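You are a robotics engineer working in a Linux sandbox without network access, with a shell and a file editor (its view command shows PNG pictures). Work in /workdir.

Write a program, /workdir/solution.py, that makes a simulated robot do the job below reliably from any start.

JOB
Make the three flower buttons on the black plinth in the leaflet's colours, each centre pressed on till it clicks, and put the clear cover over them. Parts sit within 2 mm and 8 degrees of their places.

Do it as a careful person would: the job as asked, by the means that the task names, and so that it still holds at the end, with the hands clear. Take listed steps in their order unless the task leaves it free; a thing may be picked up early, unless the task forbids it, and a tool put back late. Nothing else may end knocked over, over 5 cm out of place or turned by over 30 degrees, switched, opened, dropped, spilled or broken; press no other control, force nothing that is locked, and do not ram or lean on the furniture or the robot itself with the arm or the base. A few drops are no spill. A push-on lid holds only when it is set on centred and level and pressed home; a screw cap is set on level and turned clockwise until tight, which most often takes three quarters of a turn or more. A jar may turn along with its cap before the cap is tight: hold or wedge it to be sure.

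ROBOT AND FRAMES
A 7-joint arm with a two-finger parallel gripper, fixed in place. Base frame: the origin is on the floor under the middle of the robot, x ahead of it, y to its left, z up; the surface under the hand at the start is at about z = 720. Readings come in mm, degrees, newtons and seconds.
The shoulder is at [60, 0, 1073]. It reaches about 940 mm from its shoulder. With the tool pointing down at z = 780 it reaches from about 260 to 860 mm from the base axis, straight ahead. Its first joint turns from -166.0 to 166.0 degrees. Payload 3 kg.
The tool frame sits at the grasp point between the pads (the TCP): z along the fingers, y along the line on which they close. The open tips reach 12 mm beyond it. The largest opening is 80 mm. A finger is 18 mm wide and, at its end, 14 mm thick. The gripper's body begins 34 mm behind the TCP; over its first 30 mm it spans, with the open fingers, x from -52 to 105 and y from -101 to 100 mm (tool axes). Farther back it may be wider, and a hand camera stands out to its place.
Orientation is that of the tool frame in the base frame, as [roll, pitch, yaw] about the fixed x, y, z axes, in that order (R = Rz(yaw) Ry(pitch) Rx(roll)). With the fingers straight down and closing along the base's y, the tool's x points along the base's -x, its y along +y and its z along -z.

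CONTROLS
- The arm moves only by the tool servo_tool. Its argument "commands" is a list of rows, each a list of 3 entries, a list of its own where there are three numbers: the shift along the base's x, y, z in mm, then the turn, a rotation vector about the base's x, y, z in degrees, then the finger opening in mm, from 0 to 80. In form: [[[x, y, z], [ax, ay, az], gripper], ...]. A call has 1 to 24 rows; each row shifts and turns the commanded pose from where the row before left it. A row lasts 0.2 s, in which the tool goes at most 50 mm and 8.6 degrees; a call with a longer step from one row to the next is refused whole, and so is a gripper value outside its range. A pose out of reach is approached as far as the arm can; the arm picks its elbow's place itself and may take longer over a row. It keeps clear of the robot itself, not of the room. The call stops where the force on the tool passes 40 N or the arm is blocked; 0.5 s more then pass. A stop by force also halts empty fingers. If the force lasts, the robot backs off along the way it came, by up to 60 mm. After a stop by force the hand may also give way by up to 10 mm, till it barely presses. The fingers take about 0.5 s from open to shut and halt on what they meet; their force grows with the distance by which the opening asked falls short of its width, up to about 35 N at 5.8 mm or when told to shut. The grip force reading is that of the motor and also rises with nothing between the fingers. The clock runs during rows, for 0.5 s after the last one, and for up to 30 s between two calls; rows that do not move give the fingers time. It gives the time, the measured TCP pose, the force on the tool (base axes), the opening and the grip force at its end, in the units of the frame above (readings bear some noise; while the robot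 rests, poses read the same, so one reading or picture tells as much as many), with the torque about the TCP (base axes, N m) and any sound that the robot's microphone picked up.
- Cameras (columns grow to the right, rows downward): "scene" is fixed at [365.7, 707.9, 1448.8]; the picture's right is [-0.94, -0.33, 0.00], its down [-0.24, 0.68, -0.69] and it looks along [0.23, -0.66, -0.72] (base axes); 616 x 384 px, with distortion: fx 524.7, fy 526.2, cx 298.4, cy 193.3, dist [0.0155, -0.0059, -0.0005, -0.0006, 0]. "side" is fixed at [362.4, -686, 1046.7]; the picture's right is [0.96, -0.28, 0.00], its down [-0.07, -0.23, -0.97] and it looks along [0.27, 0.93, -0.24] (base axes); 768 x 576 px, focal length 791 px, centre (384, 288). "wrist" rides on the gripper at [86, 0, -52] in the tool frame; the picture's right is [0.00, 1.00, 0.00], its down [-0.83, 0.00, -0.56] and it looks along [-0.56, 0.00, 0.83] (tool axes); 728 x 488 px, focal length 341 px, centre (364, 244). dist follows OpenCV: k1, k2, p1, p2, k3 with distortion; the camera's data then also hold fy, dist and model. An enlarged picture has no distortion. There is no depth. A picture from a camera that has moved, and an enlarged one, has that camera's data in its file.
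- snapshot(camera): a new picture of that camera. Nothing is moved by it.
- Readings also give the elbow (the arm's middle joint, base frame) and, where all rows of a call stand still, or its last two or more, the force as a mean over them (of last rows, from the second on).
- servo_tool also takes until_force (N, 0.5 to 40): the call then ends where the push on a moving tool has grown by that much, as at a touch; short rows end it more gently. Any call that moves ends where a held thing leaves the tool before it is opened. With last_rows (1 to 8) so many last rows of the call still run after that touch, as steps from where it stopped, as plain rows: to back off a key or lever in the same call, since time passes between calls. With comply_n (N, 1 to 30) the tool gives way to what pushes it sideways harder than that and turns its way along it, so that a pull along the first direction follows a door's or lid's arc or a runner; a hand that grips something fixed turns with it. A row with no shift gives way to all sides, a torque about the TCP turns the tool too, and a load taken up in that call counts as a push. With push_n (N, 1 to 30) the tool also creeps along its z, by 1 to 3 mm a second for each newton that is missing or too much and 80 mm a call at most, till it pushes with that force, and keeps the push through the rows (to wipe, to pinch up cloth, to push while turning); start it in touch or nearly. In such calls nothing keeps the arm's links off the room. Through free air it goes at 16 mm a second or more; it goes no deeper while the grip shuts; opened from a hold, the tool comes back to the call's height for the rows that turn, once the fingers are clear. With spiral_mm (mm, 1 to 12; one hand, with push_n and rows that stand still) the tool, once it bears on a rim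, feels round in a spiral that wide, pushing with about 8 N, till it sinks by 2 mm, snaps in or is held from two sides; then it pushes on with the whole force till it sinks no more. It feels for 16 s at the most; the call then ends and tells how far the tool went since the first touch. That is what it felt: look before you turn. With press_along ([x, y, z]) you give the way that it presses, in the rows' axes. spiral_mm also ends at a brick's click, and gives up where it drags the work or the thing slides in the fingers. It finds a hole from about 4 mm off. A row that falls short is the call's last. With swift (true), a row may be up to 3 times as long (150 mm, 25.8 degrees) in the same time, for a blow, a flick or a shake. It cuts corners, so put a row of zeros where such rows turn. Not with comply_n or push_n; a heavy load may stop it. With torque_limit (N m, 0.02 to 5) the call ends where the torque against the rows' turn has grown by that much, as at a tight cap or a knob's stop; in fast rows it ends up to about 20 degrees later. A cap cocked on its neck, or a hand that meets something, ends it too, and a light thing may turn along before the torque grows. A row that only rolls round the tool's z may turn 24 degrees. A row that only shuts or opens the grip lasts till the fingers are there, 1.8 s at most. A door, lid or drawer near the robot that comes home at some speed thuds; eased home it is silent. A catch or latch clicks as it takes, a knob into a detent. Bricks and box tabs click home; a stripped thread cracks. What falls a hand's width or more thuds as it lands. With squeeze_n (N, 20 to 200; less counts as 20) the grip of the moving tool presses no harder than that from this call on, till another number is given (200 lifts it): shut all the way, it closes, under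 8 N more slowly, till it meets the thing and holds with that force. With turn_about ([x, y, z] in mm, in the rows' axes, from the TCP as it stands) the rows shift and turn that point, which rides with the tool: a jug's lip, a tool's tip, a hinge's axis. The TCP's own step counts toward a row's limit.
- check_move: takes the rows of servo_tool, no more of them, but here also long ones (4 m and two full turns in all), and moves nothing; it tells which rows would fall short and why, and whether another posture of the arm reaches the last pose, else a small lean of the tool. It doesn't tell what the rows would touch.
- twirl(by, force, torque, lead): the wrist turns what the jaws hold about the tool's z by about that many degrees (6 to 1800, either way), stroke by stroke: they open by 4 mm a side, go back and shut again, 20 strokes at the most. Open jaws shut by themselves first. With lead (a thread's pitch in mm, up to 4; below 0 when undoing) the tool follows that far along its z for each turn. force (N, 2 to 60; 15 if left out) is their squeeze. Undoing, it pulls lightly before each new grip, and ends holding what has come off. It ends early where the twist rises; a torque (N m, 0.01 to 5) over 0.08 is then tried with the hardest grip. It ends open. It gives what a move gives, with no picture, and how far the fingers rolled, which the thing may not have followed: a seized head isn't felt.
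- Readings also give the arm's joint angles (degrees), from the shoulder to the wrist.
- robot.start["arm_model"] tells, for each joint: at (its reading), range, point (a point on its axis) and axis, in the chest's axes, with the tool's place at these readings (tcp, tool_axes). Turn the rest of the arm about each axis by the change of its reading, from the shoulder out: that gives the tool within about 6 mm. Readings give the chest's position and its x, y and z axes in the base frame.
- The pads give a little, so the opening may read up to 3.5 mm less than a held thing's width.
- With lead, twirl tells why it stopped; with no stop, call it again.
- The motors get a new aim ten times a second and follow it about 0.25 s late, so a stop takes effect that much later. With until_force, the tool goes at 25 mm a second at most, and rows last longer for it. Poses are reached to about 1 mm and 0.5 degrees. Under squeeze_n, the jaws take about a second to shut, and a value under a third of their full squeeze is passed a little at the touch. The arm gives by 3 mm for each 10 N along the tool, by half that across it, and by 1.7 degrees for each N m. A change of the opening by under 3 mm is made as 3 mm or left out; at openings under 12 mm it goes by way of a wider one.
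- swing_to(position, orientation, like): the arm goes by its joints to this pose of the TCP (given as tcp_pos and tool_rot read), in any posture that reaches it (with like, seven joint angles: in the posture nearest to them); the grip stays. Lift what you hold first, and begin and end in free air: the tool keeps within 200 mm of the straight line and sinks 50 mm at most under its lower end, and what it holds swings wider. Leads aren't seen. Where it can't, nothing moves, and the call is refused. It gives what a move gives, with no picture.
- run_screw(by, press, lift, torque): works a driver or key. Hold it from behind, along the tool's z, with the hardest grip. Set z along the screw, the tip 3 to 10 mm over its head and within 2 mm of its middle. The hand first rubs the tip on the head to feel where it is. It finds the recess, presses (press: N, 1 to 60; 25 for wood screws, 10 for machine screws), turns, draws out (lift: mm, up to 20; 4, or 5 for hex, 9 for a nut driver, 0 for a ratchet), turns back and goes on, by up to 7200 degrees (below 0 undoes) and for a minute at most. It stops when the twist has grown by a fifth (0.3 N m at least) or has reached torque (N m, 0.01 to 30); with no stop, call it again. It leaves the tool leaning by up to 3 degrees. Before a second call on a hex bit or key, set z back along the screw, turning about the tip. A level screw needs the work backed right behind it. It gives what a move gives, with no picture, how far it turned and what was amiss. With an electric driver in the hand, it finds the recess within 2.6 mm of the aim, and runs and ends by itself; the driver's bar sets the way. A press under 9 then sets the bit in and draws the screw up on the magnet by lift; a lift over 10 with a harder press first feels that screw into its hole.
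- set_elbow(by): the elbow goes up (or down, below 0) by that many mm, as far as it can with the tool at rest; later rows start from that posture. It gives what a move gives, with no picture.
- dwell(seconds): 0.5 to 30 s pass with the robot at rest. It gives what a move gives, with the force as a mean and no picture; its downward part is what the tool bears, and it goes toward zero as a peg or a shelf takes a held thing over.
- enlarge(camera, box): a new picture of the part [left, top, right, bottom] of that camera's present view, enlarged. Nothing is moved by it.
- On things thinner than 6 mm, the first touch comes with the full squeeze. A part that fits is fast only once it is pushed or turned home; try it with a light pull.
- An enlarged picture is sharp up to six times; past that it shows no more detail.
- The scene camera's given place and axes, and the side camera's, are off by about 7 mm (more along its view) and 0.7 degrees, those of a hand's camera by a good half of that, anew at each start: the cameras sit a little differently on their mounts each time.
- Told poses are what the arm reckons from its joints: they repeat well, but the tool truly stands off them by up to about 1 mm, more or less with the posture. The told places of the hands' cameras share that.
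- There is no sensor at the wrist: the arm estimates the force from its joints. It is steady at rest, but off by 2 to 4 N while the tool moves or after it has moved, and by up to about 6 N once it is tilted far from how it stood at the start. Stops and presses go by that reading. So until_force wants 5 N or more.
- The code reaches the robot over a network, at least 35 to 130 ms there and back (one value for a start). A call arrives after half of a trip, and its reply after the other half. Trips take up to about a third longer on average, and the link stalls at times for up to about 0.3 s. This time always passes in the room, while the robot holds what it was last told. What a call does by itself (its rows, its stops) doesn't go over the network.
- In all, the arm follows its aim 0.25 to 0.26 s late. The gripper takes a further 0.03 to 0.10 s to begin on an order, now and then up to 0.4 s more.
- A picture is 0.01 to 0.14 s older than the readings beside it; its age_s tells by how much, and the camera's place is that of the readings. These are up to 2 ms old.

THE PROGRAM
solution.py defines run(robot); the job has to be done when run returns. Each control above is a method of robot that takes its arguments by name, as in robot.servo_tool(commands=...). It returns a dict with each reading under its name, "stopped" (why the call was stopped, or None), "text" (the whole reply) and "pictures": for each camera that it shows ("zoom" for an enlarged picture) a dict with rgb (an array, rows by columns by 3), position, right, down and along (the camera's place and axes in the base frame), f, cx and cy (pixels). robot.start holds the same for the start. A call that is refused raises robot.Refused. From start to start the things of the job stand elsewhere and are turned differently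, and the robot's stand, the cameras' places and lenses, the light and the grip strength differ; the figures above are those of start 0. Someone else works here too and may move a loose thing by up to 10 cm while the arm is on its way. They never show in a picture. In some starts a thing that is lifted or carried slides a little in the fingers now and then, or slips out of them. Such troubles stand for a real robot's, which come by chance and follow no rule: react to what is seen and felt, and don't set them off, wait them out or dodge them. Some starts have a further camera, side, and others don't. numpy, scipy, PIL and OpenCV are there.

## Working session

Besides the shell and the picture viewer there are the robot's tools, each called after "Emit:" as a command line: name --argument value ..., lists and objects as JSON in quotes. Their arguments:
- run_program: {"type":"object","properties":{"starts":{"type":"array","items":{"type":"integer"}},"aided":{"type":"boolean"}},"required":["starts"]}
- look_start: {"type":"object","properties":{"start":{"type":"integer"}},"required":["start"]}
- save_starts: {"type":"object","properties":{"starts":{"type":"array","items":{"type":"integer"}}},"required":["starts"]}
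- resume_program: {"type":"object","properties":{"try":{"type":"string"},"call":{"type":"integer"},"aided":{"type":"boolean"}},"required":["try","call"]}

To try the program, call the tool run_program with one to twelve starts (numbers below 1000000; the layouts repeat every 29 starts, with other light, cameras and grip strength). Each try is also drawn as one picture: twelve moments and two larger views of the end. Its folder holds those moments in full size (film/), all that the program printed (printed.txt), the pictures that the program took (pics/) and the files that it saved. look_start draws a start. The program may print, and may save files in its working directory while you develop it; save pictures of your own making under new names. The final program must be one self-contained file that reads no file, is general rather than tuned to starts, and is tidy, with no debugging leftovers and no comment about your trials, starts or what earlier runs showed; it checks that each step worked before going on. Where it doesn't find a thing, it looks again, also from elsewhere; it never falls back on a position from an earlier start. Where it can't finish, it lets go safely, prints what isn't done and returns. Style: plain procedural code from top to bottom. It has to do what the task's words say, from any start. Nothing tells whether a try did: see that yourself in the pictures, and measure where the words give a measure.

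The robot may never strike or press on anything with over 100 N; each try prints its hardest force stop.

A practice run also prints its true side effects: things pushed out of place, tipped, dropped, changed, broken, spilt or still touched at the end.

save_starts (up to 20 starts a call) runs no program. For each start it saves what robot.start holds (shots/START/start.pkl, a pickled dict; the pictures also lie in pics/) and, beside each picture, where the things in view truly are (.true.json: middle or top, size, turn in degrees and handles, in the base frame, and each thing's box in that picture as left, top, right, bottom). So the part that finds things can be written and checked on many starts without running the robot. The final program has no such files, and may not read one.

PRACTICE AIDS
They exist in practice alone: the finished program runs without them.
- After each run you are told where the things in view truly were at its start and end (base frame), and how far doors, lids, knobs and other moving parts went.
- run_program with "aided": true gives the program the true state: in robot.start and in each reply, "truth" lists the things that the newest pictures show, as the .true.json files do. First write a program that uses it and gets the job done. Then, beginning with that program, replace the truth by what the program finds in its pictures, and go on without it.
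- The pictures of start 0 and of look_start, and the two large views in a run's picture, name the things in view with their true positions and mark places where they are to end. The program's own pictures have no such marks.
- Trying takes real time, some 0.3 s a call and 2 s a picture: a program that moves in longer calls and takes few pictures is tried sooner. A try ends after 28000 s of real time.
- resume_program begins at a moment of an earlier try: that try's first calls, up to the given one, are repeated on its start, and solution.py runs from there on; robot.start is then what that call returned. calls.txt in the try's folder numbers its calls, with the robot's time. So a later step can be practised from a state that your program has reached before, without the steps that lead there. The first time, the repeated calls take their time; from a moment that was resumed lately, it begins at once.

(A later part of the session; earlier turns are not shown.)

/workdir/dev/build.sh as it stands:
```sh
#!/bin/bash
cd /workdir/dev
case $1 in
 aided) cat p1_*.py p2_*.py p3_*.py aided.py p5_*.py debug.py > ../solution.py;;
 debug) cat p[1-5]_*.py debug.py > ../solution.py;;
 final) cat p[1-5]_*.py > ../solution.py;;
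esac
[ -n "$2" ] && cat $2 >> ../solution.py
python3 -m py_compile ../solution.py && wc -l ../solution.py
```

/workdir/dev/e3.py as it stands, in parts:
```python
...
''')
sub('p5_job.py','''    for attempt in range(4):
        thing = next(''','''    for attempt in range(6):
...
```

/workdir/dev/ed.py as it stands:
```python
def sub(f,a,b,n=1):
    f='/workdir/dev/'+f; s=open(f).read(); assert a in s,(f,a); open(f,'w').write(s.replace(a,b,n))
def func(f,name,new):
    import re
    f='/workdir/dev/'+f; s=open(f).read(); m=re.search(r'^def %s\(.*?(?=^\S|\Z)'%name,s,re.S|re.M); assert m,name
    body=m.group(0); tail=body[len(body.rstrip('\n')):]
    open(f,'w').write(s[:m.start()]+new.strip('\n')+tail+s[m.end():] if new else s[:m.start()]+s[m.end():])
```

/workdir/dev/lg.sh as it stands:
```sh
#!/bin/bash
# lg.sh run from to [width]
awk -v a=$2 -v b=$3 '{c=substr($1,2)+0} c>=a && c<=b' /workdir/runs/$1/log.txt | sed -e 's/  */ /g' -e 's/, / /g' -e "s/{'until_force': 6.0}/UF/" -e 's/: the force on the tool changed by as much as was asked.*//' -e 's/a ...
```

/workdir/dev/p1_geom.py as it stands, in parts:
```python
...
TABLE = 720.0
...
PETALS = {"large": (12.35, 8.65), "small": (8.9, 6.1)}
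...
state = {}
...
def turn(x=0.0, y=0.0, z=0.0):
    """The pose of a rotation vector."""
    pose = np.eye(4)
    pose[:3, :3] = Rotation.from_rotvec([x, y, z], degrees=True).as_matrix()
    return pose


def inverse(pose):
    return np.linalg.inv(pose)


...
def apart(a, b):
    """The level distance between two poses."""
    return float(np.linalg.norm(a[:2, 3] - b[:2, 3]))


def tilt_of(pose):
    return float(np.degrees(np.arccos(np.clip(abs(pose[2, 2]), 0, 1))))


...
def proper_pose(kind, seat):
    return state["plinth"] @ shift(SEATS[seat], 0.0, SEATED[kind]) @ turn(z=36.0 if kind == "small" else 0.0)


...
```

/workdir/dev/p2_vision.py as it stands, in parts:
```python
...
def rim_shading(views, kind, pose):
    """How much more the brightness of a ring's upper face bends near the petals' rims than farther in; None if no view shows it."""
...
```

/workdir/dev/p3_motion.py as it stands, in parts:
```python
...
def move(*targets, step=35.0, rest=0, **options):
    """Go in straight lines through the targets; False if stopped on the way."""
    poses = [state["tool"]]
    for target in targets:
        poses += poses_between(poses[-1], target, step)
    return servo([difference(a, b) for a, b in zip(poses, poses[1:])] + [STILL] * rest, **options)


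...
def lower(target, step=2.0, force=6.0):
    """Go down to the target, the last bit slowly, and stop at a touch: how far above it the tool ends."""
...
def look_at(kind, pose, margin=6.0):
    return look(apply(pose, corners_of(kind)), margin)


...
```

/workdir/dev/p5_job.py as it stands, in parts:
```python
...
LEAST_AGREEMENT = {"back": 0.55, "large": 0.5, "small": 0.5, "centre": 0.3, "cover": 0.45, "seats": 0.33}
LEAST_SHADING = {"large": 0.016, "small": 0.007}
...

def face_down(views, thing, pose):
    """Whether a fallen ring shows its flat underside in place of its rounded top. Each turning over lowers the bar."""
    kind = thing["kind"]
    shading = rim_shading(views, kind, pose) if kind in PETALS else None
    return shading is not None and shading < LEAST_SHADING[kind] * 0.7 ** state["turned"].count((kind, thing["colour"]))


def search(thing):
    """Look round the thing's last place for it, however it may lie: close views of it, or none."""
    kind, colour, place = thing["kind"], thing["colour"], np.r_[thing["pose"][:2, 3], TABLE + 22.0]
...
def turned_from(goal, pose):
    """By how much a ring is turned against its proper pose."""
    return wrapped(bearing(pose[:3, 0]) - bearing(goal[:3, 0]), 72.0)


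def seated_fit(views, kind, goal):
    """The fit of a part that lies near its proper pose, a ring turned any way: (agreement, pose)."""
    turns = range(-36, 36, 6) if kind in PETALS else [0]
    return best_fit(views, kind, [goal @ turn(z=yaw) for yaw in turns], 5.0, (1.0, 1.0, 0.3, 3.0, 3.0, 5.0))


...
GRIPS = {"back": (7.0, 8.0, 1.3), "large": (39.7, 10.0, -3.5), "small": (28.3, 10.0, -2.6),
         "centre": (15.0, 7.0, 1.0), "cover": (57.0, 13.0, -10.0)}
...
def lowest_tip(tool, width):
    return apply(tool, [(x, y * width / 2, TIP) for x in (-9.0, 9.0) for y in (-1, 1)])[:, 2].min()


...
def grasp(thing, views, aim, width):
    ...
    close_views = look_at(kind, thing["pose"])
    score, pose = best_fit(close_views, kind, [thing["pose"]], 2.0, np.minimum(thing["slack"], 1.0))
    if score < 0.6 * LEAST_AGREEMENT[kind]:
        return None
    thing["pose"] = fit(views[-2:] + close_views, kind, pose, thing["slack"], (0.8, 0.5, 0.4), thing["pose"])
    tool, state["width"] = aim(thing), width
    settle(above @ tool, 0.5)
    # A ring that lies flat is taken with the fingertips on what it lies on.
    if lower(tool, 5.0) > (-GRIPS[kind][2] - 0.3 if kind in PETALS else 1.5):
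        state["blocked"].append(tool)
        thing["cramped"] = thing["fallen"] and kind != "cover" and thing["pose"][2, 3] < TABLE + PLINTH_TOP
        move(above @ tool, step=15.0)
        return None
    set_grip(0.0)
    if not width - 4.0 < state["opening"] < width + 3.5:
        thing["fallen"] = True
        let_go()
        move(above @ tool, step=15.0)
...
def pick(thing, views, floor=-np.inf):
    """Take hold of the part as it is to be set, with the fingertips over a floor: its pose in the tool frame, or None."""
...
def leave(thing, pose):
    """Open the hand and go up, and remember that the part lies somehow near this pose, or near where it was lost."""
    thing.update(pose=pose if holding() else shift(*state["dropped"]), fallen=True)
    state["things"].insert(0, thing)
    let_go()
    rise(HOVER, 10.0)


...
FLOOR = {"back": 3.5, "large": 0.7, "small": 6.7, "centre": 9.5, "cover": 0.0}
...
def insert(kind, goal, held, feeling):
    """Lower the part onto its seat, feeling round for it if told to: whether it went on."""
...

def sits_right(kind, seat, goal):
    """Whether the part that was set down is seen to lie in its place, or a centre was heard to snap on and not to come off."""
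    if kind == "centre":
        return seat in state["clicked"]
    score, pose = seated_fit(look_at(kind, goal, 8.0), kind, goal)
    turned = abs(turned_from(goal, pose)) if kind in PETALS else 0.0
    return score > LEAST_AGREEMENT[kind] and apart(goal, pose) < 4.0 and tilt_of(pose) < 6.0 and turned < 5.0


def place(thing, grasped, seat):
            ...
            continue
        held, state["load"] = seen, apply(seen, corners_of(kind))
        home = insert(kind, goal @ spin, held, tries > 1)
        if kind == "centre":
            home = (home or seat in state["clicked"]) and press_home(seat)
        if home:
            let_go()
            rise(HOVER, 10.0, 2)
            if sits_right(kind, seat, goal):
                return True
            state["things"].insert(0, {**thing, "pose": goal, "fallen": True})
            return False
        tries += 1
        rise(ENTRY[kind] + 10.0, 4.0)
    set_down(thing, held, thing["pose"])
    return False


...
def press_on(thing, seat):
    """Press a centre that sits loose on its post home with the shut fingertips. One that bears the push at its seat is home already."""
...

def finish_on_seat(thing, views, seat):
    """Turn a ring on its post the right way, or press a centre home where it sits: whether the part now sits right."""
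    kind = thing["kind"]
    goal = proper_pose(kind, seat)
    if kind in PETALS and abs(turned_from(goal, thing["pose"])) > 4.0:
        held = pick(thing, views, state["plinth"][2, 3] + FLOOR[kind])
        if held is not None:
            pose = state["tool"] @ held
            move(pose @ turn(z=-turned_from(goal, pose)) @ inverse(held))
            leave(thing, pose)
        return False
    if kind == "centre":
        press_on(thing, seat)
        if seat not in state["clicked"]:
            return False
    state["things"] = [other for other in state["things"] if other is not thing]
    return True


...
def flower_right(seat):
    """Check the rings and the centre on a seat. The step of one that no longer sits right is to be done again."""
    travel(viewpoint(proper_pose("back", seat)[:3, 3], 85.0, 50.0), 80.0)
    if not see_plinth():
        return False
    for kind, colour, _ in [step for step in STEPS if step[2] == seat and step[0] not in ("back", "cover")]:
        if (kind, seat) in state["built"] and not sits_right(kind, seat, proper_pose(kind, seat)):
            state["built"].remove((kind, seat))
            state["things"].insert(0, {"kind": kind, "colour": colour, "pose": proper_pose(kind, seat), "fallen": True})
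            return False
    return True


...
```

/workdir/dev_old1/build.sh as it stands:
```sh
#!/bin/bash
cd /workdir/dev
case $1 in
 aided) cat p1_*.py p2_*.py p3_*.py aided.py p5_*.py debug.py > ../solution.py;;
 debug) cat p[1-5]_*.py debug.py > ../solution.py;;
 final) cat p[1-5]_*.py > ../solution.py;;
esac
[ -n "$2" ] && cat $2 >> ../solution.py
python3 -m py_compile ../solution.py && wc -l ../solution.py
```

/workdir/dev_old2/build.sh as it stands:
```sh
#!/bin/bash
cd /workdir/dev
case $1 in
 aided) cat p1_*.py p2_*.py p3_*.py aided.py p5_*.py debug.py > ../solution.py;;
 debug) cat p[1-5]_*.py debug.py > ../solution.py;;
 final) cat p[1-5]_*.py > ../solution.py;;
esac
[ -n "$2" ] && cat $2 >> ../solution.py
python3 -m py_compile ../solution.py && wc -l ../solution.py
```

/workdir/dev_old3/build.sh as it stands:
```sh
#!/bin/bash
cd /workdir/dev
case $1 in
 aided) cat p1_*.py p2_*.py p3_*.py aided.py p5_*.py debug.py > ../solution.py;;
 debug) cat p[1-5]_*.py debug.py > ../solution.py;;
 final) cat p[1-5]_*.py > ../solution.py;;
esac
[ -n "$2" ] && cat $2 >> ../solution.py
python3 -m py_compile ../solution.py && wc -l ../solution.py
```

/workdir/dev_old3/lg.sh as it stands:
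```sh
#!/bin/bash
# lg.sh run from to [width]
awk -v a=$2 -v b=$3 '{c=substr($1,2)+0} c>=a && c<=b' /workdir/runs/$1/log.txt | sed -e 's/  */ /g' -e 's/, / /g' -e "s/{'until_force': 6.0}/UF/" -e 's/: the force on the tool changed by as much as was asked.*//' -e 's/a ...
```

```bash
cd /workdir/dev && mkdir -p bak44 && cp p*.py debug.py bak44/ && cat > e1.py <<'E'
exec(open('/workdir/dev/ed.py').read())
F='p5_job.py'
func(F,'face_down','''
def face_down(views, thing, pose):
    """Whether a fallen ring shows its flat underside in place of its rounded top. Each turning over lowers the bar."""
    kind = thing["kind"]
    if kind not in PETALS or any(apart(pose, proper_pose(kind, seat)) < 10.0 for seat in state["clicked"]):
        return False
    shading = rim_shading(views, kind, pose)
    return shading is not None and shading < LEAST_SHADING[kind] * 0.7 ** state["turned"].count((kind, thing["colour"]))
''')
func(F,'sits_right','''
def sits_right(kind, colour, seat):
    """Whether the part is seen to lie in its place, or a centre was heard to snap on and not to come off. If not, it counts as loose."""
    pose, seen = proper_pose(kind, seat), seat in state["clicked"]
    if kind != "centre":
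        score, fitted = seated_fit(look_at(kind, pose, 8.0), kind, pose)
        seen = score > LEAST_AGREEMENT[kind] and apart(pose, fitted) < 4.0 and tilt_of(fitted) < 6.0
        pose = fitted if seen else pose
    turned = abs(turned_from(proper_pose(kind, seat), pose)) if kind in PETALS else 0.0
    if seen and turned < (6.5 if seat in state["clicked"] else 4.0):
        return True
    state["things"].insert(0, {"kind": kind, "colour": colour, "pose": pose, "fallen": not seen})
    return False
''')
sub(F,'''            if sits_right(kind, seat, goal):
                return True
            state["things"].insert(0, {**thing, "pose": goal, "fallen": True})
            return False
''','''            return sits_right(kind, thing["colour"], seat)
''')
sub(F,'''        if (kind, seat) in state["built"] and not sits_right(kind, seat, proper_pose(kind, seat)):
            state["built"].remove((kind, seat))
            state["things"].insert(0, {"kind": kind, "colour": colour, "pose": proper_pose(kind, seat), "fallen": True})
            return False
''','''        if (kind, seat) in state["built"] and not sits_right(kind, colour, seat):
            state["built"].remove((kind, seat))
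            return False
''')
func(F,'finish_on_seat','''
def turn_ring(thing, views, by):
    """Turn a ring on its post."""
    held = pick(thing, views, state["plinth"][2, 3] + FLOOR[thing["kind"]])
    if held is not None:
        pose = state["tool"] @ held @ turn(z=by)
        move(pose @ inverse(held))
        leave(thing, pose)
        thing["fallen"] = False


def finish_on_seat(thing, views, seat):
    """Turn a ring on its post the right way, or press a centre home where it sits: whether the part now sits right."""
    kind = thing["kind"]
    turned = turned_from(proper_pose(kind, seat), thing["pose"]) if kind in PETALS else 0.0
    if abs(turned) > 3.0:
        # Under a centre the other ring may turn along, so this one is turned no farther than need be.
        turn_ring(thing, views, 1.5 * np.sign(turned) * (seat in state["clicked"]) - turned)
        return False
    if kind == "centre":
        press_on(thing, seat)
        if seat not in state["clicked"]:
            return False
    state["things"] = [other for other in state["things"] if other is not thing]
    return True
''')
sub(F,'''    if lower(tool, 5.0) > (-GRIPS[kind][2] - 0.3 if kind in PETALS else 1.5):
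''','''    if lower(tool, 5.0) > (-GRIPS[kind][2] - 0.3 if kind in PETALS else 1.5) and lowest_tip(state["tool"], width) > TABLE + 0.8:
''')
E
python3 e1.py && grep -n "sits_right" p*.py debug.py | cut -c1-140; awk '/^def apart/,/^$/' p1_geom.py; awk '/^def tilt_of/,/^$/' p1_geom.py; cat x.py; sed -n 92,110p debug.py | cut -c1-200; grep -n "^TABLE\|^SEATED\|^PLINTH_TOP\|^COVER\|^RESTING\|^SQUARE\|^ONE_VIEW" p*.py
```

```text
p5_job.py:451:def sits_right(kind, colour, seat):
p5_job.py:486:            return sits_right(kind, thing["colour"], seat)
p5_job.py:599:        if (kind, seat) in state["built"] and not sits_right(kind, colour, seat):
debug.py:44:    if views and who in ("see_held", "sits_right", "looks_right", "grasp", "see_seat"): _drawn(who, out[0], views, kind, out[1])
def apart(a, b):
    """The level distance between two poses."""
    return float(np.linalg.norm(a[:2, 3] - b[:2, 3]))

def tilt_of(pose):
    return float(np.degrees(np.arccos(np.clip(abs(pose[2, 2]), 0, 1))))



# ======== development only: let parts go in mid-air to practise the recovery
_servo, _drop = servo, {"rng": None, "plan": {}}
def servo(changes, **options):
    if _drop["rng"] is None:
        _drop["rng"] = rng = np.random.default_rng(int(abs(sum(state["robot"].start["pictures"]["scene"]["position"])) * 1000) + SEED)
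        _drop["plan"] = {int(i): rng.uniform() for i in rng.choice(POOL, COUNT, replace=False)}
    step = len(state["built"])
    if holding() and step in _drop["plan"] and not options and len(changes) >= 5 and np.linalg.norm(np.sum(changes, 0)[:2]) > 15:
        k = int(_drop["plan"].pop(step) * (len(changes) - 2)); k = min(k, 20)
        rows = rows_of(changes[:k + 2])
        for row in rows[k:]: row[2] = min(state["opening"] + 10.0, 80.0)
        _say('NOTE HOOK', k, len(changes))
        state["robot"].servo_tool(commands=rows)
        _servo([STILL] * 5)
        return False
    return _servo(changes, **options)
SEED, POOL, COUNT = 0, 13, 4
def run(robot):
    import pickle
    try:
        spy = _Spy(robot); _run(spy)
        if robot.start.get("truth"): _log["end"] = spy.snapshot(camera="scene").get("truth", []) + spy.snapshot(camera="wrist").get("truth", [])
    finally:
        _say('END done', len(state.get("built", [])), 'cpu %.0f' % _time.process_time())
        pickle.dump({"views": _log.get("views"), "truths": _log.get("truths"), "fits": _log.get("fits"), "end": _log.get("end"), **{k: state.get(k) for k in ("mount", "leaflet", "camera", "middle", "p
p1_geom.py:15:TABLE = 720.0
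p1_geom.py:24:PLINTH_TOP = 27.0
p1_geom.py:42:COVER, ROUNDING, WALL = (87.5, 28.5, 34.0), 2.5, 3.0
p1_geom.py:46:SEATED = {"back": 3.0, "large": 4.5, "small": 7.5, "centre": 9.0, "cover": 28.0}
p2_vision.py:260:SQUARE = (3.0, 3.0, 0.4, 0.02, 0.02, 10.0)
p2_vision.py:261:RESTING = (3.0, 3.0, 0.4, 0.3, 0.3, 10.0)
p2_vision.py:264:ONE_VIEW = (1.0, 1.0, 0.1, 1.0, 1.0, 1.0)
```

```bash
cd /workdir/dev && ./build.sh debug && python3 -c "import ast;ast.parse(open('/workdir/solution.py').read())" && echo ok
```

```text
1933 ../solution.py
ok
```

Emit:
run_program --starts '[74,82,83,84,85,86,87,88]' --aided true

```text
start 74: the program ran to its end; ended at 866 s after 578 calls; force stops 0; side effects: none; picture: runs/045_start74/film.png
truly, at the start (base frame, mm): sample plinth middle [676.0, 74.0, 733.0], turned -95.0 degrees; button back middle [825.0, -225.0, 730.0], turned -102.0 degrees; large orange petal ring middle [706.0, 314.0, 742.0], turned -102.0 degrees; small white petal ring middle [765.0, 230.0, 742.0], turned -71.0 degrees; button back middle [648.0, -136.0, 730.0], turned -114.0 degrees; large pink petal ring middle [780.0, 298.0, 742.0], turned -85.0 degrees; small yellow petal ring middle [619.0, 262.0, 742.0], turned -54.0 degrees; button back middle [596.0, 12.0, 730.0], turned 173.0 degrees; large green petal ring middle [634.0, 330.0, 742.0], turned -68.0 degrees; small red petal ring middle [692.0, 246.0, 742.0], turned -37.0 degrees; clear cover middle [798.0, 90.0, 737.0], turned -108.0 degrees; button centre middle [810.0, -152.0, 725.0], turned -136.0 degrees; button centre middle [845.0, -73.0, 725.0], turned -50.0 degrees; button centre middle [650.0, -179.0, 725.0], turned -102.0 degrees; peg board middle [699.0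, 282.0, 733.0], turned -102.0 degrees; parts rail middle [715.0, -95.0, 729.0], turned 0.0 degrees
truly, at the end (base frame, mm): sample plinth middle [676.0, 74.0, 733.0], turned -95.0 degrees; button back middle [671.0, 19.0, 751.0], turned -117.0 degrees; large orange petal ring middle [681.0, 127.0, 751.0], turned -93.0 degrees; small white petal ring middle [682.0, 129.0, 754.0], turned 11.0 degrees; button back middle [676.0, 74.0, 751.0], turned -39.0 degrees; large pink petal ring middle [677.0, 73.0, 751.0], turned -25.0 degrees; small yellow petal ring middle [677.0, 75.0, 754.0], turned 13.0 degrees; button back middle [681.0, 128.0, 751.0], turned -119.0 degrees; large green petal ring middle [672.0, 18.0, 751.0], turned -23.0 degrees; small red petal ring middle [672.0, 20.0, 754.0], turned 12.0 degrees; clear cover middle [676.0, 73.0, 757.0], turned -95.0 degrees; button centre middle [676.0, 74.0, 761.0], turned -112.0 degrees; button centre middle [681.0, 128.0, 761.0], turned -31.0 degrees; button centre middle [671.0, 19.0, 761.0], turned -41.0 degrees; parts rail middle [715.0, -95.0, 729.0], turned 0.0 degrees; green sieve middle [630.0, -257.0, 734.0], turned -81.0 degrees

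start 82: the program ran to its end; ended at 438 s after 358 calls; force stops 0; side effects: none; picture: runs/045_start82/film.png
truly, at the start (base frame, mm): sample plinth middle [704.0, 219.0, 733.0], turned -92.0 degrees; button back middle [807.0, 0.0, 730.0], turned -144.0 degrees; large orange petal ring middle [650.0, 463.0, 742.0], turned -87.0 degrees; small white petal ring middle [728.0, 397.0, 742.0], turned -56.0 degrees; button back middle [618.0, 210.0, 730.0], turned -19.0 degrees; large pink petal ring middle [725.0, 467.0, 742.0], turned -70.0 degrees; small yellow petal ring middle [579.0, 390.0, 742.0], turned -39.0 degrees; button back middle [552.0, 66.0, 730.0], turned 136.0 degrees; large green petal ring middle [575.0, 459.0, 742.0], turned -53.0 degrees; small red petal ring middle [654.0, 394.0, 742.0], turned -22.0 degrees; clear cover middle [825.0, 284.0, 737.0], turned -96.0 degrees; button centre middle [627.0, 306.0, 725.0], turned 174.0 degrees; button centre middle [785.0, 148.0, 725.0], turned 179.0 degrees; button centre middle [546.0, 23.0, 725.0], turned 148.0 degrees; peg board middle [651.0, 430.0, 733.0], turned -87.0 degrees
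truly, at the end (base frame, mm): sample plinth middle [704.0, 219.0, 733.0], turned -92.0 degrees; button back middle [703.0, 164.0, 751.0], turned -124.0 degrees; large orange petal ring middle [707.0, 273.0, 751.0], turned -92.0 degrees; small white petal ring middle [708.0, 275.0, 754.0], turned 16.0 degrees; button back middle [705.0, 219.0, 751.0], turned -18.0 degrees; large pink petal ring middle [706.0, 219.0, 751.0], turned -19.0 degrees; small yellow petal ring middle [706.0, 219.0, 754.0], turned 15.0 degrees; button back middle [707.0, 274.0, 751.0], turned 156.0 degrees; large green petal ring middle [704.0, 163.0, 751.0], turned -20.0 degrees; small red petal ring middle [704.0, 164.0, 754.0], turned 16.0 degrees; clear cover middle [703.0, 218.0, 757.0], turned -92.0 degrees; button centre middle [707.0, 274.0, 761.0], turned 165.0 degrees; button centre middle [703.0, 164.0, 761.0], turned -174.0 degrees; button centre middle [705.0, 219.0, 761.0], turned 134.0 degrees; parts rail middle [715.0, 55.0, 729.0], turned 0.0 degrees; green sieve middle [630.0, -107.0, 734.0], turned -81.0 degrees

start 83: the program ran to its end; ended at 601 s after 415 calls; force stops 0; side effects: none; picture: runs/045_start83/film.png
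truly, at the start (base frame, mm): sample plinth middle [677.0, 105.0, 733.0], turned -87.0 degrees; button back middle [525.0, -19.0, 730.0], turned 145.0 degrees; large orange petal ring middle [680.0, 377.0, 742.0], turned -61.0 degrees; small white petal ring middle [780.0, 353.0, 742.0], turned -30.0 degrees; button back middle [722.0, -119.0, 730.0], turned -10.0 degrees; large pink petal ring middle [746.0, 414.0, 742.0], turned -44.0 degrees; small yellow petal ring middle [650.0, 280.0, 742.0], turned -13.0 degrees; button back middle [605.0, -94.0, 730.0], turned -115.0 degrees; large green petal ring middle [616.0, 340.0, 742.0], turned -27.0 degrees; small red petal ring middle [715.0, 317.0, 742.0], turned 4.0 degrees; clear cover middle [790.0, 99.0, 737.0], turned -82.0 degrees; button centre middle [801.0, -182.0, 725.0], turned -34.0 degrees; button centre middle [587.0, 53.0, 725.0], turned 87.0 degrees; button centre middle [676.0, -119.0, 725.0], turned 13.0 degrees; green sieve middle [580.0, -207.0, 734.0], turned -81.0 degrees
truly, at the end (base frame, mm): sample plinth middle [677.0, 105.0, 733.0], turned -87.0 degrees; button back middle [675.0, 160.0, 751.0], turned 160.0 degrees; large orange petal ring middle [677.0, 160.0, 751.0], turned -17.0 degrees; small white petal ring middle [676.0, 160.0, 754.0], turned 21.0 degrees; button back middle [680.0, 50.0, 751.0], turned 6.0 degrees; large pink petal ring middle [679.0, 105.0, 751.0], turned -15.0 degrees; small yellow petal ring middle [679.0, 105.0, 754.0], turned 21.0 degrees; button back middle [678.0, 105.0, 751.0], turned -106.0 degrees; large green petal ring middle [681.0, 51.0, 751.0], turned 57.0 degrees; small red petal ring middle [681.0, 50.0, 754.0], turned 21.0 degrees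; clear cover middle [677.0, 104.0, 757.0], turned -88.0 degrees; button centre middle [675.0, 160.0, 761.0], turned -3.0 degrees; button centre middle [678.0, 105.0, 761.0], turned 88.0 degrees; button centre middle [680.0, 50.0, 761.0], turned 35.0 degrees; parts rail middle [665.0, -45.0, 729.0], turned 0.0 degrees; green sieve middle [580.0, -207.0, 734.0], turned -81.0 degrees

start 84: the program ran to its end; ended at 504 s after 389 calls; force stops 1, the hardest at 40 N; side effects: none; picture: runs/045_start84/film.png
truly, at the start (base frame, mm): sample plinth middle [664.0, 45.0, 733.0], turned 6.0 degrees; button back middle [791.0, 144.0, 730.0], turned -88.0 degrees; large orange petal ring middle [696.0, 367.0, 742.0], turned -103.0 degrees; small white petal ring middle [755.0, 283.0, 742.0], turned -72.0 degrees; button back middle [746.0, -90.0, 730.0], turned 50.0 degrees; large pink petal ring middle [770.0, 351.0, 742.0], turned -86.0 degrees; small yellow petal ring middle [609.0, 316.0, 742.0], turned -55.0 degrees; button back middle [918.0, -27.0, 730.0], turned -1.0 degrees; large green petal ring middle [624.0, 384.0, 742.0], turned -69.0 degrees; small red petal ring middle [682.0, 300.0, 742.0], turned -38.0 degrees; clear cover middle [862.0, 178.0, 737.0], turned -97.0 degrees; button centre middle [853.0, 6.0, 725.0], turned 129.0 degrees; button centre middle [623.0, -74.0, 725.0], turned -28.0 degrees; button centre middle [739.0, 182.0, 725.0], turned 49.0 degrees; peg board middle [689.0, 335.0, 733.0], turned -103.0 degrees
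truly, at the end (base frame, mm): sample plinth middle [664.0, 45.0, 733.0], turned 6.0 degrees; button back middle [664.0, 45.0, 751.0], turned -96.0 degrees; large orange petal ring middle [609.0, 39.0, 751.0], turned -137.0 degrees; small white petal ring middle [610.0, 39.0, 754.0], turned -101.0 degrees; button back middle [610.0, 39.0, 751.0], turned 137.0 degrees; large pink petal ring middle [664.0, 44.0, 751.0], turned -64.0 degrees; small yellow petal ring middle [664.0, 45.0, 754.0], turned -100.0 degrees; button back middle [719.0, 51.0, 751.0], turned 4.0 degrees; large green petal ring middle [719.0, 50.0, 751.0], turned -66.0 degrees; small red petal ring middle [719.0, 51.0, 754.0], turned -30.0 degrees; clear cover middle [664.0, 46.0, 757.0], turned -174.0 degrees; button centre middle [719.0, 51.0, 761.0], turned 87.0 degrees; button centre middle [664.0, 45.0, 761.0], turned -18.0 degrees; button centre middle [610.0, 39.0, 761.0], turned 36.0 degrees; parts rail middle [765.0, -45.0, 729.0], turned 0.0 degrees; green sieve middle [680.0, -207.0, 734.0], turned -81.0 degrees

start 85: the program ran to its end; ended at 506 s after 380 calls; force stops 0; side effects: none; picture: runs/045_start85/film.png
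truly, at the start (base frame, mm): sample plinth middle [558.0, 16.0, 733.0], turned 15.0 degrees; button back middle [522.0, -150.0, 730.0], turned -179.0 degrees; large orange petal ring middle [649.0, 307.0, 742.0], turned -120.0 degrees; small white petal ring middle [680.0, 209.0, 742.0], turned -89.0 degrees; button back middle [765.0, -159.0, 730.0], turned -172.0 degrees; large pink petal ring middle [715.0, 270.0, 742.0], turned -103.0 degrees; small yellow petal ring middle [550.0, 284.0, 742.0], turned -72.0 degrees; button back middle [538.0, -105.0, 730.0], turned -57.0 degrees; large green petal ring middle [585.0, 344.0, 742.0], turned -86.0 degrees; small red petal ring middle [616.0, 247.0, 742.0], turned -55.0 degrees; clear cover middle [760.0, 30.0, 737.0], turned -99.0 degrees; button centre middle [795.0, -180.0, 725.0], turned 84.0 degrees; button centre middle [484.0, -125.0, 725.0], turned 36.0 degrees; button centre middle [704.0, -177.0, 725.0], turned 41.0 degrees; peg board middle [633.0, 279.0, 733.0], turned -120.0 degrees
truly, at the end (base frame, mm): sample plinth middle [558.0, 16.0, 733.0], turned 15.0 degrees; button back middle [558.0, 16.0, 751.0], turned -165.0 degrees; large orange petal ring middle [503.0, 0.0, 751.0], turned -128.0 degrees; small white petal ring middle [504.0, 1.0, 754.0], turned -92.0 degrees; button back middle [612.0, 30.0, 751.0], turned -160.0 degrees; large pink petal ring middle [557.0, 15.0, 751.0], turned -129.0 degrees; small yellow petal ring middle [557.0, 15.0, 754.0], turned -93.0 degrees; button back middle [505.0, 1.0, 751.0], turned -46.0 degrees; large green petal ring middle [611.0, 29.0, 751.0], turned -129.0 degrees; small red petal ring middle [612.0, 29.0, 754.0], turned -93.0 degrees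; clear cover middle [558.0, 16.0, 757.0], turned -165.0 degrees; button centre middle [505.0, 1.0, 761.0], turned 92.0 degrees; button centre middle [612.0, 30.0, 761.0], turned 48.0 degrees; button centre middle [558.0, 16.0, 761.0], turned 89.0 degrees; parts rail middle [665.0, -95.0, 729.0], turned 0.0 degrees; peg board middle [633.0, 279.0, 733.0], turned -120.0 degrees

start 86: the program ran to its end; ended at 502 s after 374 calls; force stops 0; side effects: none; picture: runs/045_start86/film.png
truly, at the start (base frame, mm): sample plinth middle [559.0, 115.0, 733.0], turned -75.0 degrees; button back middle [572.0, -99.0, 730.0], turned -50.0 degrees; large orange petal ring middle [602.0, 368.0, 742.0], turned -105.0 degrees; small white petal ring middle [657.0, 281.0, 742.0], turned -74.0 degrees; button back middle [699.0, 157.0, 730.0], turned -135.0 degrees; large pink petal ring middle [675.0, 348.0, 742.0], turned -88.0 degrees; small yellow petal ring middle [513.0, 320.0, 742.0], turned -57.0 degrees; button back middle [651.0, -104.0, 730.0], turned 101.0 degrees; large green petal ring middle [531.0, 387.0, 742.0], turned -71.0 degrees; small red petal ring middle [585.0, 301.0, 742.0], turned -40.0 degrees; clear cover middle [775.0, 88.0, 737.0], turned -98.0 degrees; button centre middle [654.0, 148.0, 725.0], turned -157.0 degrees; button centre middle [684.0, 59.0, 725.0], turned 42.0 degrees; button centre middle [442.0, -94.0, 725.0], turned 52.0 degrees; peg board middle [594.0, 336.0, 733.0], turned -105.0 degrees; parts rail middle [691.0, -60.0, 729.0], turned 4.0 degrees
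truly, at the end (base frame, mm): sample plinth middle [559.0, 115.0, 733.0], turned -75.0 degrees; button back middle [545.0, 169.0, 751.0], turned -16.0 degrees; large orange petal ring middle [545.0, 168.0, 751.0], turned -74.0 degrees; small white petal ring middle [546.0, 169.0, 754.0], turned 33.0 degrees; button back middle [574.0, 62.0, 751.0], turned -144.0 degrees; large pink petal ring middle [560.0, 115.0, 751.0], turned -3.0 degrees; small yellow petal ring middle [559.0, 116.0, 754.0], turned 33.0 degrees; button back middle [559.0, 116.0, 751.0], turned -163.0 degrees; large green petal ring middle [572.0, 62.0, 751.0], turned -147.0 degrees; small red petal ring middle [573.0, 62.0, 754.0], turned -111.0 degrees; clear cover middle [558.0, 116.0, 757.0], turned 105.0 degrees; button centre middle [559.0, 116.0, 761.0], turned -163.0 degrees; button centre middle [545.0, 169.0, 761.0], turned 46.0 degrees; button centre middle [574.0, 62.0, 761.0], turned 73.0 degrees; parts rail middle [691.0, -60.0, 729.0], turned 4.0 degrees; green sieve middle [580.0, -207.0, 734.0], turned -81.0 degrees

start 87: the program ran to its end; ended at 514 s after 386 calls; force stops 0; side effects: none; picture: runs/045_start87/film.png
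truly, at the start (base frame, mm): sample plinth middle [544.0, 162.0, 733.0], turned 0.0 degrees; button back middle [706.0, 70.0, 730.0], turned -160.0 degrees; large orange petal ring middle [599.0, 338.0, 742.0], turned -87.0 degrees; small white petal ring middle [678.0, 273.0, 742.0], turned -56.0 degrees; button back middle [639.0, 46.0, 730.0], turned 107.0 degrees; large pink petal ring middle [674.0, 342.0, 742.0], turned -70.0 degrees; small yellow petal ring middle [528.0, 265.0, 742.0], turned -39.0 degrees; button back middle [745.0, -133.0, 730.0], turned -66.0 degrees; large green petal ring middle [524.0, 334.0, 742.0], turned -53.0 degrees; small red petal ring middle [603.0, 269.0, 742.0], turned -22.0 degrees; clear cover middle [774.0, 108.0, 737.0], turned -86.0 degrees; button centre middle [782.0, -64.0, 725.0], turned -152.0 degrees; button centre middle [671.0, -112.0, 725.0], turned -86.0 degrees; button centre middle [825.0, -109.0, 725.0], turned -112.0 degrees; green sieve middle [580.0, -207.0, 734.0], turned -81.0 degrees; parts rail middle [665.0, -45.0, 729.0], turned 0.0 degrees
truly, at the end (base frame, mm): sample plinth middle [544.0, 162.0, 733.0], turned 0.0 degrees; button back middle [543.0, 162.0, 751.0], turned -156.0 degrees; large orange petal ring middle [488.0, 160.0, 751.0], turned -72.0 degrees; small white petal ring middle [488.0, 161.0, 754.0], turned -108.0 degrees; button back middle [488.0, 162.0, 751.0], turned 124.0 degrees; large pink petal ring middle [543.0, 161.0, 751.0], turned -72.0 degrees; small yellow petal ring middle [544.0, 162.0, 754.0], turned -36.0 degrees; button back middle [598.0, 162.0, 751.0], turned -34.0 degrees; large green petal ring middle [598.0, 161.0, 751.0], turned -71.0 degrees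; small red petal ring middle [599.0, 162.0, 754.0], turned -35.0 degrees; clear cover middle [543.0, 163.0, 757.0], turned -180.0 degrees; button centre middle [543.0, 162.0, 761.0], turned -131.0 degrees; button centre middle [598.0, 162.0, 761.0], turned -68.0 degrees; button centre middle [488.0, 162.0, 761.0], turned -165.0 degrees; peg board middle [600.0, 305.0, 733.0], turned -87.0 degrees; parts rail middle [665.0, -45.0, 729.0], turned 0.0 degrees

start 88: the program ran to its end; ended at 459 s after 356 calls; force stops 0; side effects: none; picture: runs/045_start88/film.png
truly, at the start (base frame, mm): sample plinth middle [589.0, 104.0, 733.0], turned 120.0 degrees; button back middle [804.0, -44.0, 730.0], turned -98.0 degrees; large orange petal ring middle [589.0, 375.0, 742.0], turned -62.0 degrees; small white petal ring middle [689.0, 350.0, 742.0], turned -31.0 degrees; button back middle [591.0, -87.0, 730.0], turned -117.0 degrees; large pink petal ring middle [656.0, 411.0, 742.0], turned -45.0 degrees; small yellow petal ring middle [557.0, 279.0, 742.0], turned -14.0 degrees; button back middle [802.0, -150.0, 730.0], turned 88.0 degrees; large green petal ring middle [524.0, 340.0, 742.0], turned -28.0 degrees; small red petal ring middle [623.0, 315.0, 742.0], turned 3.0 degrees; clear cover middle [774.0, 116.0, 737.0], turned -79.0 degrees; button centre middle [771.0, -133.0, 725.0], turned 82.0 degrees; button centre middle [507.0, -43.0, 725.0], turned -105.0 degrees; button centre middle [466.0, 47.0, 725.0], turned -14.0 degrees; parts rail middle [665.0, -45.0, 729.0], turned 0.0 degrees; green sieve middle [580.0, -207.0, 734.0], turned -81.0 degrees
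truly, at the end (base frame, mm): sample plinth middle [589.0, 104.0, 733.0], turned 120.0 degrees; button back middle [589.0, 104.0, 751.0], turned -85.0 degrees; large orange petal ring middle [616.0, 55.0, 751.0], turned -96.0 degrees; small white petal ring middle [616.0, 56.0, 754.0], turned -133.0 degrees; button back middle [616.0, 56.0, 751.0], turned -173.0 degrees; large pink petal ring middle [587.0, 104.0, 751.0], turned -169.0 degrees; small yellow petal ring middle [588.0, 104.0, 754.0], turned -132.0 degrees; button back middle [562.0, 152.0, 751.0], turned 109.0 degrees; large green petal ring middle [561.0, 150.0, 751.0], turned -98.0 degrees; small red petal ring middle [562.0, 151.0, 754.0], turned -62.0 degrees; clear cover middle [587.0, 104.0, 757.0], turned -60.0 degrees; button centre middle [616.0, 56.0, 761.0], turned 95.0 degrees; button centre middle [589.0, 104.0, 761.0], turned -91.0 degrees; button centre middle [562.0, 152.0, 761.0], turned -4.0 degrees; peg board middle [605.0, 346.0, 733.0], turned -62.0 degrees; parts rail middle [665.0, -45.0, 729.0], turned 0.0 degrees
```

```bash
cd /workdir/dev && python3 sm.py 045 | cut -c1-420; cat sm.py | head -50
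```

```text
045_start74 L16 done 13 cpu 124 t866 snaps3 OK13 y2 | 54:SLIP 56:place-back 69:S+ 95:SLIP 97:place-back 110:S+ 128:TURN 143:S+ 321:ins-centre 338:ins-centre 355:ins-centre 366:STOP 366:ins-centre 380:place-centre 394:S+ 476:FLOWER- 486:FINISH- 489:FINISH+ 493:FLOWER- 502:FINISH- 504:FINISH+ 532:ins-cover
045_start82 L24 done 13 cpu 54 t438 snaps3 OK13 y1 | 161:ins-small 321:draw 325:pick-cover
045_start83 L25 done 13 cpu 107 t601 snaps3 OK13 y2 | 291:draw 295:pick-cover 297:INSP-cover 311:surv 315:draw 319:pick-cover 329:SLIP 331:place-cover 344:S+ 363:place-cover 376:S+
045_start84 L26 done 13 cpu 69 t504 snaps3 OK13 y2 | 25:STOP 73:ins-back 83:ins-back 94:STOP 237:pick-centre 240:INSP-centre 254:surv 348:draw 352:pick-cover
045_start85 L27 done 13 cpu 70 t505 snaps3 OK13 y1 | 22:pick-back 25:INSP-back 39:surv 340:draw 344:pick-cover
045_start86 L28 done 13 cpu 55 t502 snaps3 OK13 y1 | 118:ins-large 190:ins-small 336:draw 340:pick-cover
045_start87 L0 done 13 cpu 67 t514 snaps3 OK13 y1 | 320:draw 324:pick-cover 326:INSP-cover 340:surv 344:draw 348:pick-cover
045_start88 L1 done 13 cpu 53 t459 snaps3 OK13 y2 | 318:draw 322:pick-cover
# compact summary of runs: sm.py 026 [more prefixes]
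import sys,glob,re,pickle,numpy as np,os
def wrapped(a,p): return (a+p/2)%p-p/2
for pre in sys.argv[1:]:
  for d in sorted(glob.glob('/workdir/runs/%s*'%pre),key=lambda d:int(d.split('start')[1])):
    L=open(d+'/log.txt').read().split('\n'); n=int(d.split('start')[1]); ev=[]
    for l in L:
        m=re.match(r'\[(\d+) (\d+)s\] +(.*)',l)
        if not m: continue
        c,t,r=m.groups()
        if r.startswith('END'): end=r[4:]+' t'+t
        elif 'left the tool' in r: ev.append(c+':SLIP')
        elif r.startswith('SURVEY') and int(c)>25: ev.append(c+':surv')
        elif r.startswith('PICK') and r.endswith('None'): ev.append(c+':pick-'+r.split()[1])
        elif r.startswith('INSERT') and 'False' in r: ev.append(c+':ins-'+r.split()[1])
        elif r.startswith('PLACE') and 'False' in r: ev.append(c+':place-'+r.split()[1])
        elif 'out of reach' in r: ev.append(c+':REACH')
        elif '!! stopped' in r and 'as much as was asked' not in r: ev.append(c+':STOP')
        elif '!! heard' in r and 'heard: snap' not in r: ev.append(c+':'+r.split('heard:')[1][:14].strip())
        elif r.startswith('agree draw_nearer'): ev.append(c+':draw')
        elif r.startswith('NOTE') and r.split()[1] not in ('LOST','LEAVE'): ev.append(c+':'+r.split()[1].replace('SEARCH','S'))
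    s=''
    E=pickle.load(open(d+'/log.pkl','rb')).get('end')
    if E:
        E={(t['name'],*t['centre']):t for t in E}.values(); P=[t for t in E if 'plinth' in t['name']][0]; a=np.radians(P['yaw']); R=np.array([[np.cos(a),np.sin(a)],[-np.sin(a),np.cos(a)]]); bad=[]; k=0; worst=0
        for t in E:
            nm=t['name']; xy=R@(np.array(t['centre'][:2])-P['centre'][:2]); z=t['centre'][2]; y=t['yaw']-P['yaw']
            if 'petal' in nm:
                x={'orange':-55,'white':-55,'pink':0,'yellow':0,'green':55,'red':55}[nm.split()[1]]; ye=abs(wrapped(y-36*('small' in nm),72)); zz=754 if 'small' in nm else 751; xy=xy-(0.85 if 'small' in nm else 1.18)*np.array([np.cos(np.radians(y)),np.sin(np.radians(y))])
            elif 'button' in nm: x=55*np.clip(round(xy[0]/55),-1,1); ye=0; zz=761 if 'centre' in nm else 751
            elif 'cover' in nm: x=0; ye=abs(wrapped(y,180)); zz=757.5
            else: continue
            k+=1; worst=max(worst,ye)
            if np.hypot(xy[0]-x,xy[1])>2.3 or ye>6 or abs(z-zz)>1.1 or t.get('tilt',0)>5: bad.append('%s(%.0f,%.0f,%.0f y%.0f t%s)'%(nm.replace(' petal ring','').replace('button ',''),xy[0]-x,xy[1],z-zz,ye,t.get('tilt')))
        s=('OK%d y%.0f'%(k,worst) if not bad else 'BAD '+' '.join(bad[:3])+' +%d'%max(len(bad)-3,0))
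    print('%s L%d %s snaps%d %s |'%(os.path.basename(d),n%29,end,sum('heard: snap' in l for l in L),s),' '.join(ev[:24]))
```

```bash
cd /workdir/dev && (echo 87; ./lg.sh 045_start87 317 349 135 | grep -v "s[0-9]* g80 .* J" ; ./lg.sh 045_start87 320 324 150;  echo 84; ./lg.sh 045_start84 23 26 260|cut -c1-260 | grep -v plan) | cut -c1-260 | head -40
```

```text
87
[318 413s] looks_right cover 0.93 [774.51 107.72 755.65] yaw 94.3 tilt 0.7 | tool [ 50.06 -0.09 129.15] yaw 93.5 tilt 179.6 pic 318
[318 413s] plan cover None
[318 413s] plan cover None
[318 413s] plan cover None
[318 413s] plan cover None
[318 413s] plan cover [754.54 106.23 755.64] yaw 94.3 tilt 0.6 [0. 0. 0.] gap -10.2 reach 93.6 clutter 0.0
[320 415s] draw_nearer cover 0.77 [774.49 107.74 755.64] yaw 94.3 tilt 0.6 | tool [ 0.16 -0.26 44.07] yaw 89.7 tilt 179.1 pic 320
[322 420s] s13 UF g80 [774.5 107.2 766.9] [-180.0 0.2 -175.5] F [0.4 -0.4 1.7] o 80.0 J [9 55 -1 81 1 44 3] !! stopped in row 13
[323 423s] s10 {'push_n': 8.0 'press_along': [0.0 0.0 -1.0]} g80 [749.3 105.2 766.7] [-180.0 0.1 -175.4] F [3.3 0.3 10.6] o 80.0 J [10 
[324 424s] PICK cover None None
[326 426s] looks_right cover 0.44 [753.18 106.01 755.49] yaw 94.1 tilt 0.2 | tool [ 42.84 -1.58 130.41] yaw 93.7 tilt 179.8 pic 326
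[326 426s] NOTE INSP-cover
[340 446s] SURVEY plinth [543.31 161.59 747.74] yaw -0.1 tilt 0.0 True [('c' 759 106)]
[342 462s] looks_right cover 0.91 [757.84 106.46 755.66] yaw 94.0 tilt 0.7 | tool [ 50.57 -0.14 128.32] yaw 93.8 tilt 179.3 pic 342
[342 462s] plan cover None
[342 462s] plan cover [752.83 106.13 755.66] yaw 94.0 tilt 0.6 [0. 0. 0.] gap 6.4 reach 95.4 clutter 0.0
[344 464s] draw_nearer cover 0.78 [757.82 106.48 755.66] yaw 94.0 tilt 0.6 | tool [ 0.4 -0.31 44.72] yaw 90.6 tilt 179.4 pic 344
[346 469s] s14 UF g80 [757.6 106.6 766.9] [180.0 0.0 -175.9] F [0.2 -1.0 1.9] o 80.0 J [2 52 8 86 -9 42 10] !! stopped in row 13
[347 471s] s5 {'push_n': 8.0 'press_along': [0.0 0.0 -1.0]} g80 [746.6 105.7 766.7] [-180.0 0.3 -175.9] F [3.6 -0.8 8.9] o 80.0 J [2 50
[348 472s] PICK cover None None
[320 415s] draw_nearer cover 0.77 [774.49 107.74 755.64] yaw 94.3 tilt 0.6 | tool [ 0.16 -0.26 44.07] yaw 89.7 tilt 179.1 pic 320
[321 417s] s3 g80 [774.4 107.1 771.8] [-180.0 0.2 -175.5] F [1.2 -1.4 0.9] o 80.0 J [9 54 -1 81 1 45 3]
[322 420s] s13 UF g80 [774.5 107.2 766.9] [-180.0 0.2 -175.5] F [0.4 -0.4 1.7] o 80.0 J [9 55 -1 81 1 44 3] !! stopped in row 13
[323 423s] s10 {'push_n': 8.0 'press_along': [0.0 0.0 -1.0]} g80 [749.3 105.2 766.7] [-180.0 0.1 -175.4] F [3.3 0.3 10.6] o 80.0 J [10 50 -1 89 1 41 3
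[324 424s] s3 g80 [746.3 105.1 793.2] [-180.0 0.1 -175.4] F [0.4 0.2 1.0] o 80.0 J [10 47 -1 91 1 42 4]
[324 424s] PICK cover None None
84
[23 56s] s2 g15 [746.8 -89.5 774.8] [-179.9 0.3 93.0] F [0.2 -2.1 1.5] o 14.9 J [0 49 -8 90 9 41 74]
[24 59s] s10 UF g15 [747.7 -90.1 741.8] [-179.6 -0.1 93.0] F [-0.6 -1.3 3.2] o 14.9 J [-2 53 -6 88 8 40 75]
[25 60s] s3 g0 [747.4 -90.1 742.2] [180.0 -0.4 93.0] F [-0.9 -2.2 2.0] o 6.2 J [-2 53 -6 88 8 39 75] !! stops so far: 1 the hardest at 40 N !! stopped in row 1: the force on the tool passed its limit at 40 N (the readings are from after the stop); the commande
[26 61s] s3 g0 [747.7 -90.1 742.5] [180.0 -0.4 93.0] F [-0.9 -2.3 1.8] o 6.2 J [-2 53 -6 88 8 39 75] !! stops so far: 1 the hardest at 40 N
[26 61s] PICK back None [ 0.2 0. 12.94] yaw 97.5 tilt 180.0
```

```bash
cd /workdir/dev && ./lg.sh 045_start74 305 400 125 | grep -E "INSERT|HELD|see_seat|PICK|PLACE|NOTE|grasp|UF|spiral|heard" | cut -c1-135
```

```text
[305 518s] grasp centre 0.74 [843.41 -73.31 719.91] yaw -0.7 tilt 0.0 | tool [-0.13 0.08 45.55] yaw 172.4 tilt 179.8 pic 305
[307 522s] s10 UF g22 [843.5 -73.0 731.9] [180.0 0.3 172.7] F [-0.6 -1.2 -0.9] o 22.3 J [-9 77 8 44 -9 59 5]
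[308 524s] PICK centre None [ 0.07 -0. 12.54] yaw 172.5 tilt 180.0
[313 529s] see_seat post 0.84 [681.13 127.96 749.35] yaw -95.3 tilt 0.0 | tool [-0.25 -0.28 45.25] yaw -77.7 tilt 179.6 pic 3
[314 529s] HELD centre [ 2.08 -0.3 12.51] yaw 172.5 tilt 180.0
[320 536s] s8 UF g0 [683.7 128.4 775.4] [180.0 -0.1 -172.6] F [-0.3 -1.0 -0.9] o 13.9 J [-1 42 13 105 -15 34 14] !! stopped i
[321 539s] INSERT centre False off [1.66 0.08 6.14] F [-1.2 -1.1 9.3]
[326 543s] see_seat post 0.84 [680.1 128.06 749.37] yaw -95.2 tilt 0.0 | tool [ 2.3 0.84 43.8 ] yaw -77.7 tilt 179.8 pic 326
[327 543s] HELD centre [ 4.24 -0.02 12.6 ] yaw 172.5 tilt 180.0
[337 555s] s8 UF g0 [684.9 129.3 774.1] [180.0 0.0 -173.0] F [0.8 -1.0 -0.5] o 13.9 J [0 42 12 105 -15 34 14] !! stopped in r
[338 558s] INSERT centre False off [1.23 0.71 5.11] F [-0.3 -1.9 10.5]
[343 561s] see_seat post 0.83 [680.42 128.2 749.4 ] yaw -95.2 tilt 0.0 | tool [ 4.87 0.78 43.39] yaw -77.2 tilt 179.9 pic 343
[344 561s] HELD centre [ 4.56 -0.19 12.52] yaw 172.5 tilt 180.0
[353 572s] s7 UF g0 [685.6 129.5 773.1] [-179.8 0.0 -172.7] F [-0.7 -1.9 1.0] o 13.9 J [0 42 12 105 -15 34 14] !! stopped in 
[355 592s] s3 {'push_n': 8.0 'spiral_mm': 3.0 'press_along': [0.0 0.0 -1.0]} g0 [686.4 128.0 772.8] [179.9 0.4 -174.6] F [-0.
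[355 592s] INSERT centre False off [ 1.54 -0.79 4.85] F [-0.6 0.8 5.5]
[360 596s] see_seat post 0.78 [680.59 127.5 749.38] yaw -95.2 tilt 0.0 | tool [ 4.1 -0.52 43.32] yaw -77.4 tilt 179.9 pic 360
[361 596s] HELD centre [ 4.62 0.29 12.54] yaw 172.5 tilt 180.0
[364 601s] s8 UF g0 [686.3 127.9 772.5] [-180.0 -0.2 -172.6] F [0.3 -1.6 0.9] o 14.2 J [0 42 11 105 -14 34 13] !! stopped in 
[366 620s] s3 {'push_n': 8.0 'spiral_mm': 3.0 'press_along': [0.0 0.0 -1.0]} g0 [680.1 128.1 771.0] [179.9 0.9 -173.6] F [0.2
[366 620s] INSERT centre False off [-4.91 0.42 3.01] F [ 0.2 -1.3 1.6]
[371 624s] see_seat post 0.85 [680.89 128.15 749.42] yaw -95.3 tilt 0.0 | tool [ 3.85 1.12 43.44] yaw -77.3 tilt 179.9 pic 37
[372 624s] HELD centre None
[375 626s] see_seat post 0.86 [680.96 128.13 749.46] yaw -95.3 tilt 0.0 | tool [ 3.88 1.11 43.59] yaw -77.3 tilt 179.9 pic 37
[376 626s] HELD centre None
[378 634s] s13 UF g0 [849.1 -74.8 734.6] [179.9 0.1 172.2] F [-0.7 -0.1 -0.1] o 13.9 J [-8 80 6 37 -6 63 4] !! stopped in row
[380 636s] NOTE LEAVE centre [843.54 -73.34 719.86] yaw -0.2 tilt 0.1 TRUE [([850.0 -75.0 725.0] -47.0 0)]
[380 636s] PLACE centre None 0 False
[394 670s] NOTE SEARCH+ centre [850.85 -75.8 717.88] yaw -4.8 tilt 0.1 TRUE [([850.0 -75.0 725.0] -47.0 0)]
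[396 679s] grasp centre 0.68 [851.03 -76.38 717.89] yaw -4.8 tilt 0.1 | tool [ 3.55 0.85 45.77] yaw 179.9 tilt 175.0 pic 396
[398 683s] s10 UF g22 [850.5 -76.5 732.2] [179.7 5.1 178.1] F [0.2 -0.5 1.6] o 22.3 J [-8 74 5 51 -5 50 -2]
[399 685s] PICK centre None [ 0.8 0. 14.17] yaw 180.0 tilt 175.0
```

```bash
cd /workdir/runs/045_start74 && ls fit_03[0-7]*held* fit_04*held* && python3 -c "
import cv2,glob,numpy as np
fs=sorted(glob.glob('fit_03[0-7]*held*')+glob.glob('fit_04*held*centre*'))[:9]
ims=[cv2.resize(cv2.imread(f),(400,400)) for f in fs]
while len(ims)%3: ims.append(ims[0]*0)
cv2.imwrite('/workdir/dev/t.png',np.vstack([np.hstack(ims[i:i+3]) for i in range(0,len(ims),3)]))"; cd /workdir/dev; ./lg.sh 045_start74 305 470 125 | grep -E "see_held" | cut -c1-90
```

```text
fit_0314_72_see_held_barecentre.jpg
fit_0327_75_see_held_barecentre.jpg
fit_0344_78_see_held_barecentre.jpg
fit_0361_81_see_held_barecentre.jpg
fit_0372_84_see_held_barecentre.jpg
fit_0376_87_see_held_barecentre.jpg
fit_0405_94_see_held_barecentre.jpg
fit_0433_102_see_held_barecentre.jpg
fit_0459_110_see_held_barecentre.jpg
[314 529s] see_held bare centre 0.52 [ 2.08 -0.3 12.51] yaw 172.5 tilt 180.0 | tool [ 2.08
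[327 543s] see_held bare centre 0.37 [ 4.24 -0.02 12.6 ] yaw 172.5 tilt 180.0 | tool [ 4.2
[344 561s] see_held bare centre 0.39 [ 4.56 -0.19 12.52] yaw 172.5 tilt 180.0 | tool [ 4.5
[361 596s] see_held bare centre 0.46 [ 4.62 0.29 12.54] yaw 172.5 tilt 180.0 | tool [ 4.62
[372 624s] see_held bare centre 0.30 [ 2.75 -0. 12.6 ] yaw 172.5 tilt 180.0 | tool [ 2.75 
[376 626s] see_held bare centre 0.32 [ 2.73 -0. 12.6 ] yaw 172.5 tilt 180.0 | tool [ 2.73 
[405 690s] see_held bare centre 0.72 [-0.15 -0.27 14.01] yaw 180.0 tilt 175.1 | tool [-0.1
[433 723s] see_held bare centre 0.57 [ 0.13 -0.22 13.11] yaw 157.5 tilt 180.0 | tool [ 0.1
[459 755s] see_held bare centre 0.73 [-0.59 -0.25 13.17] yaw 112.5 tilt 179.9 | tool [-0.5
```

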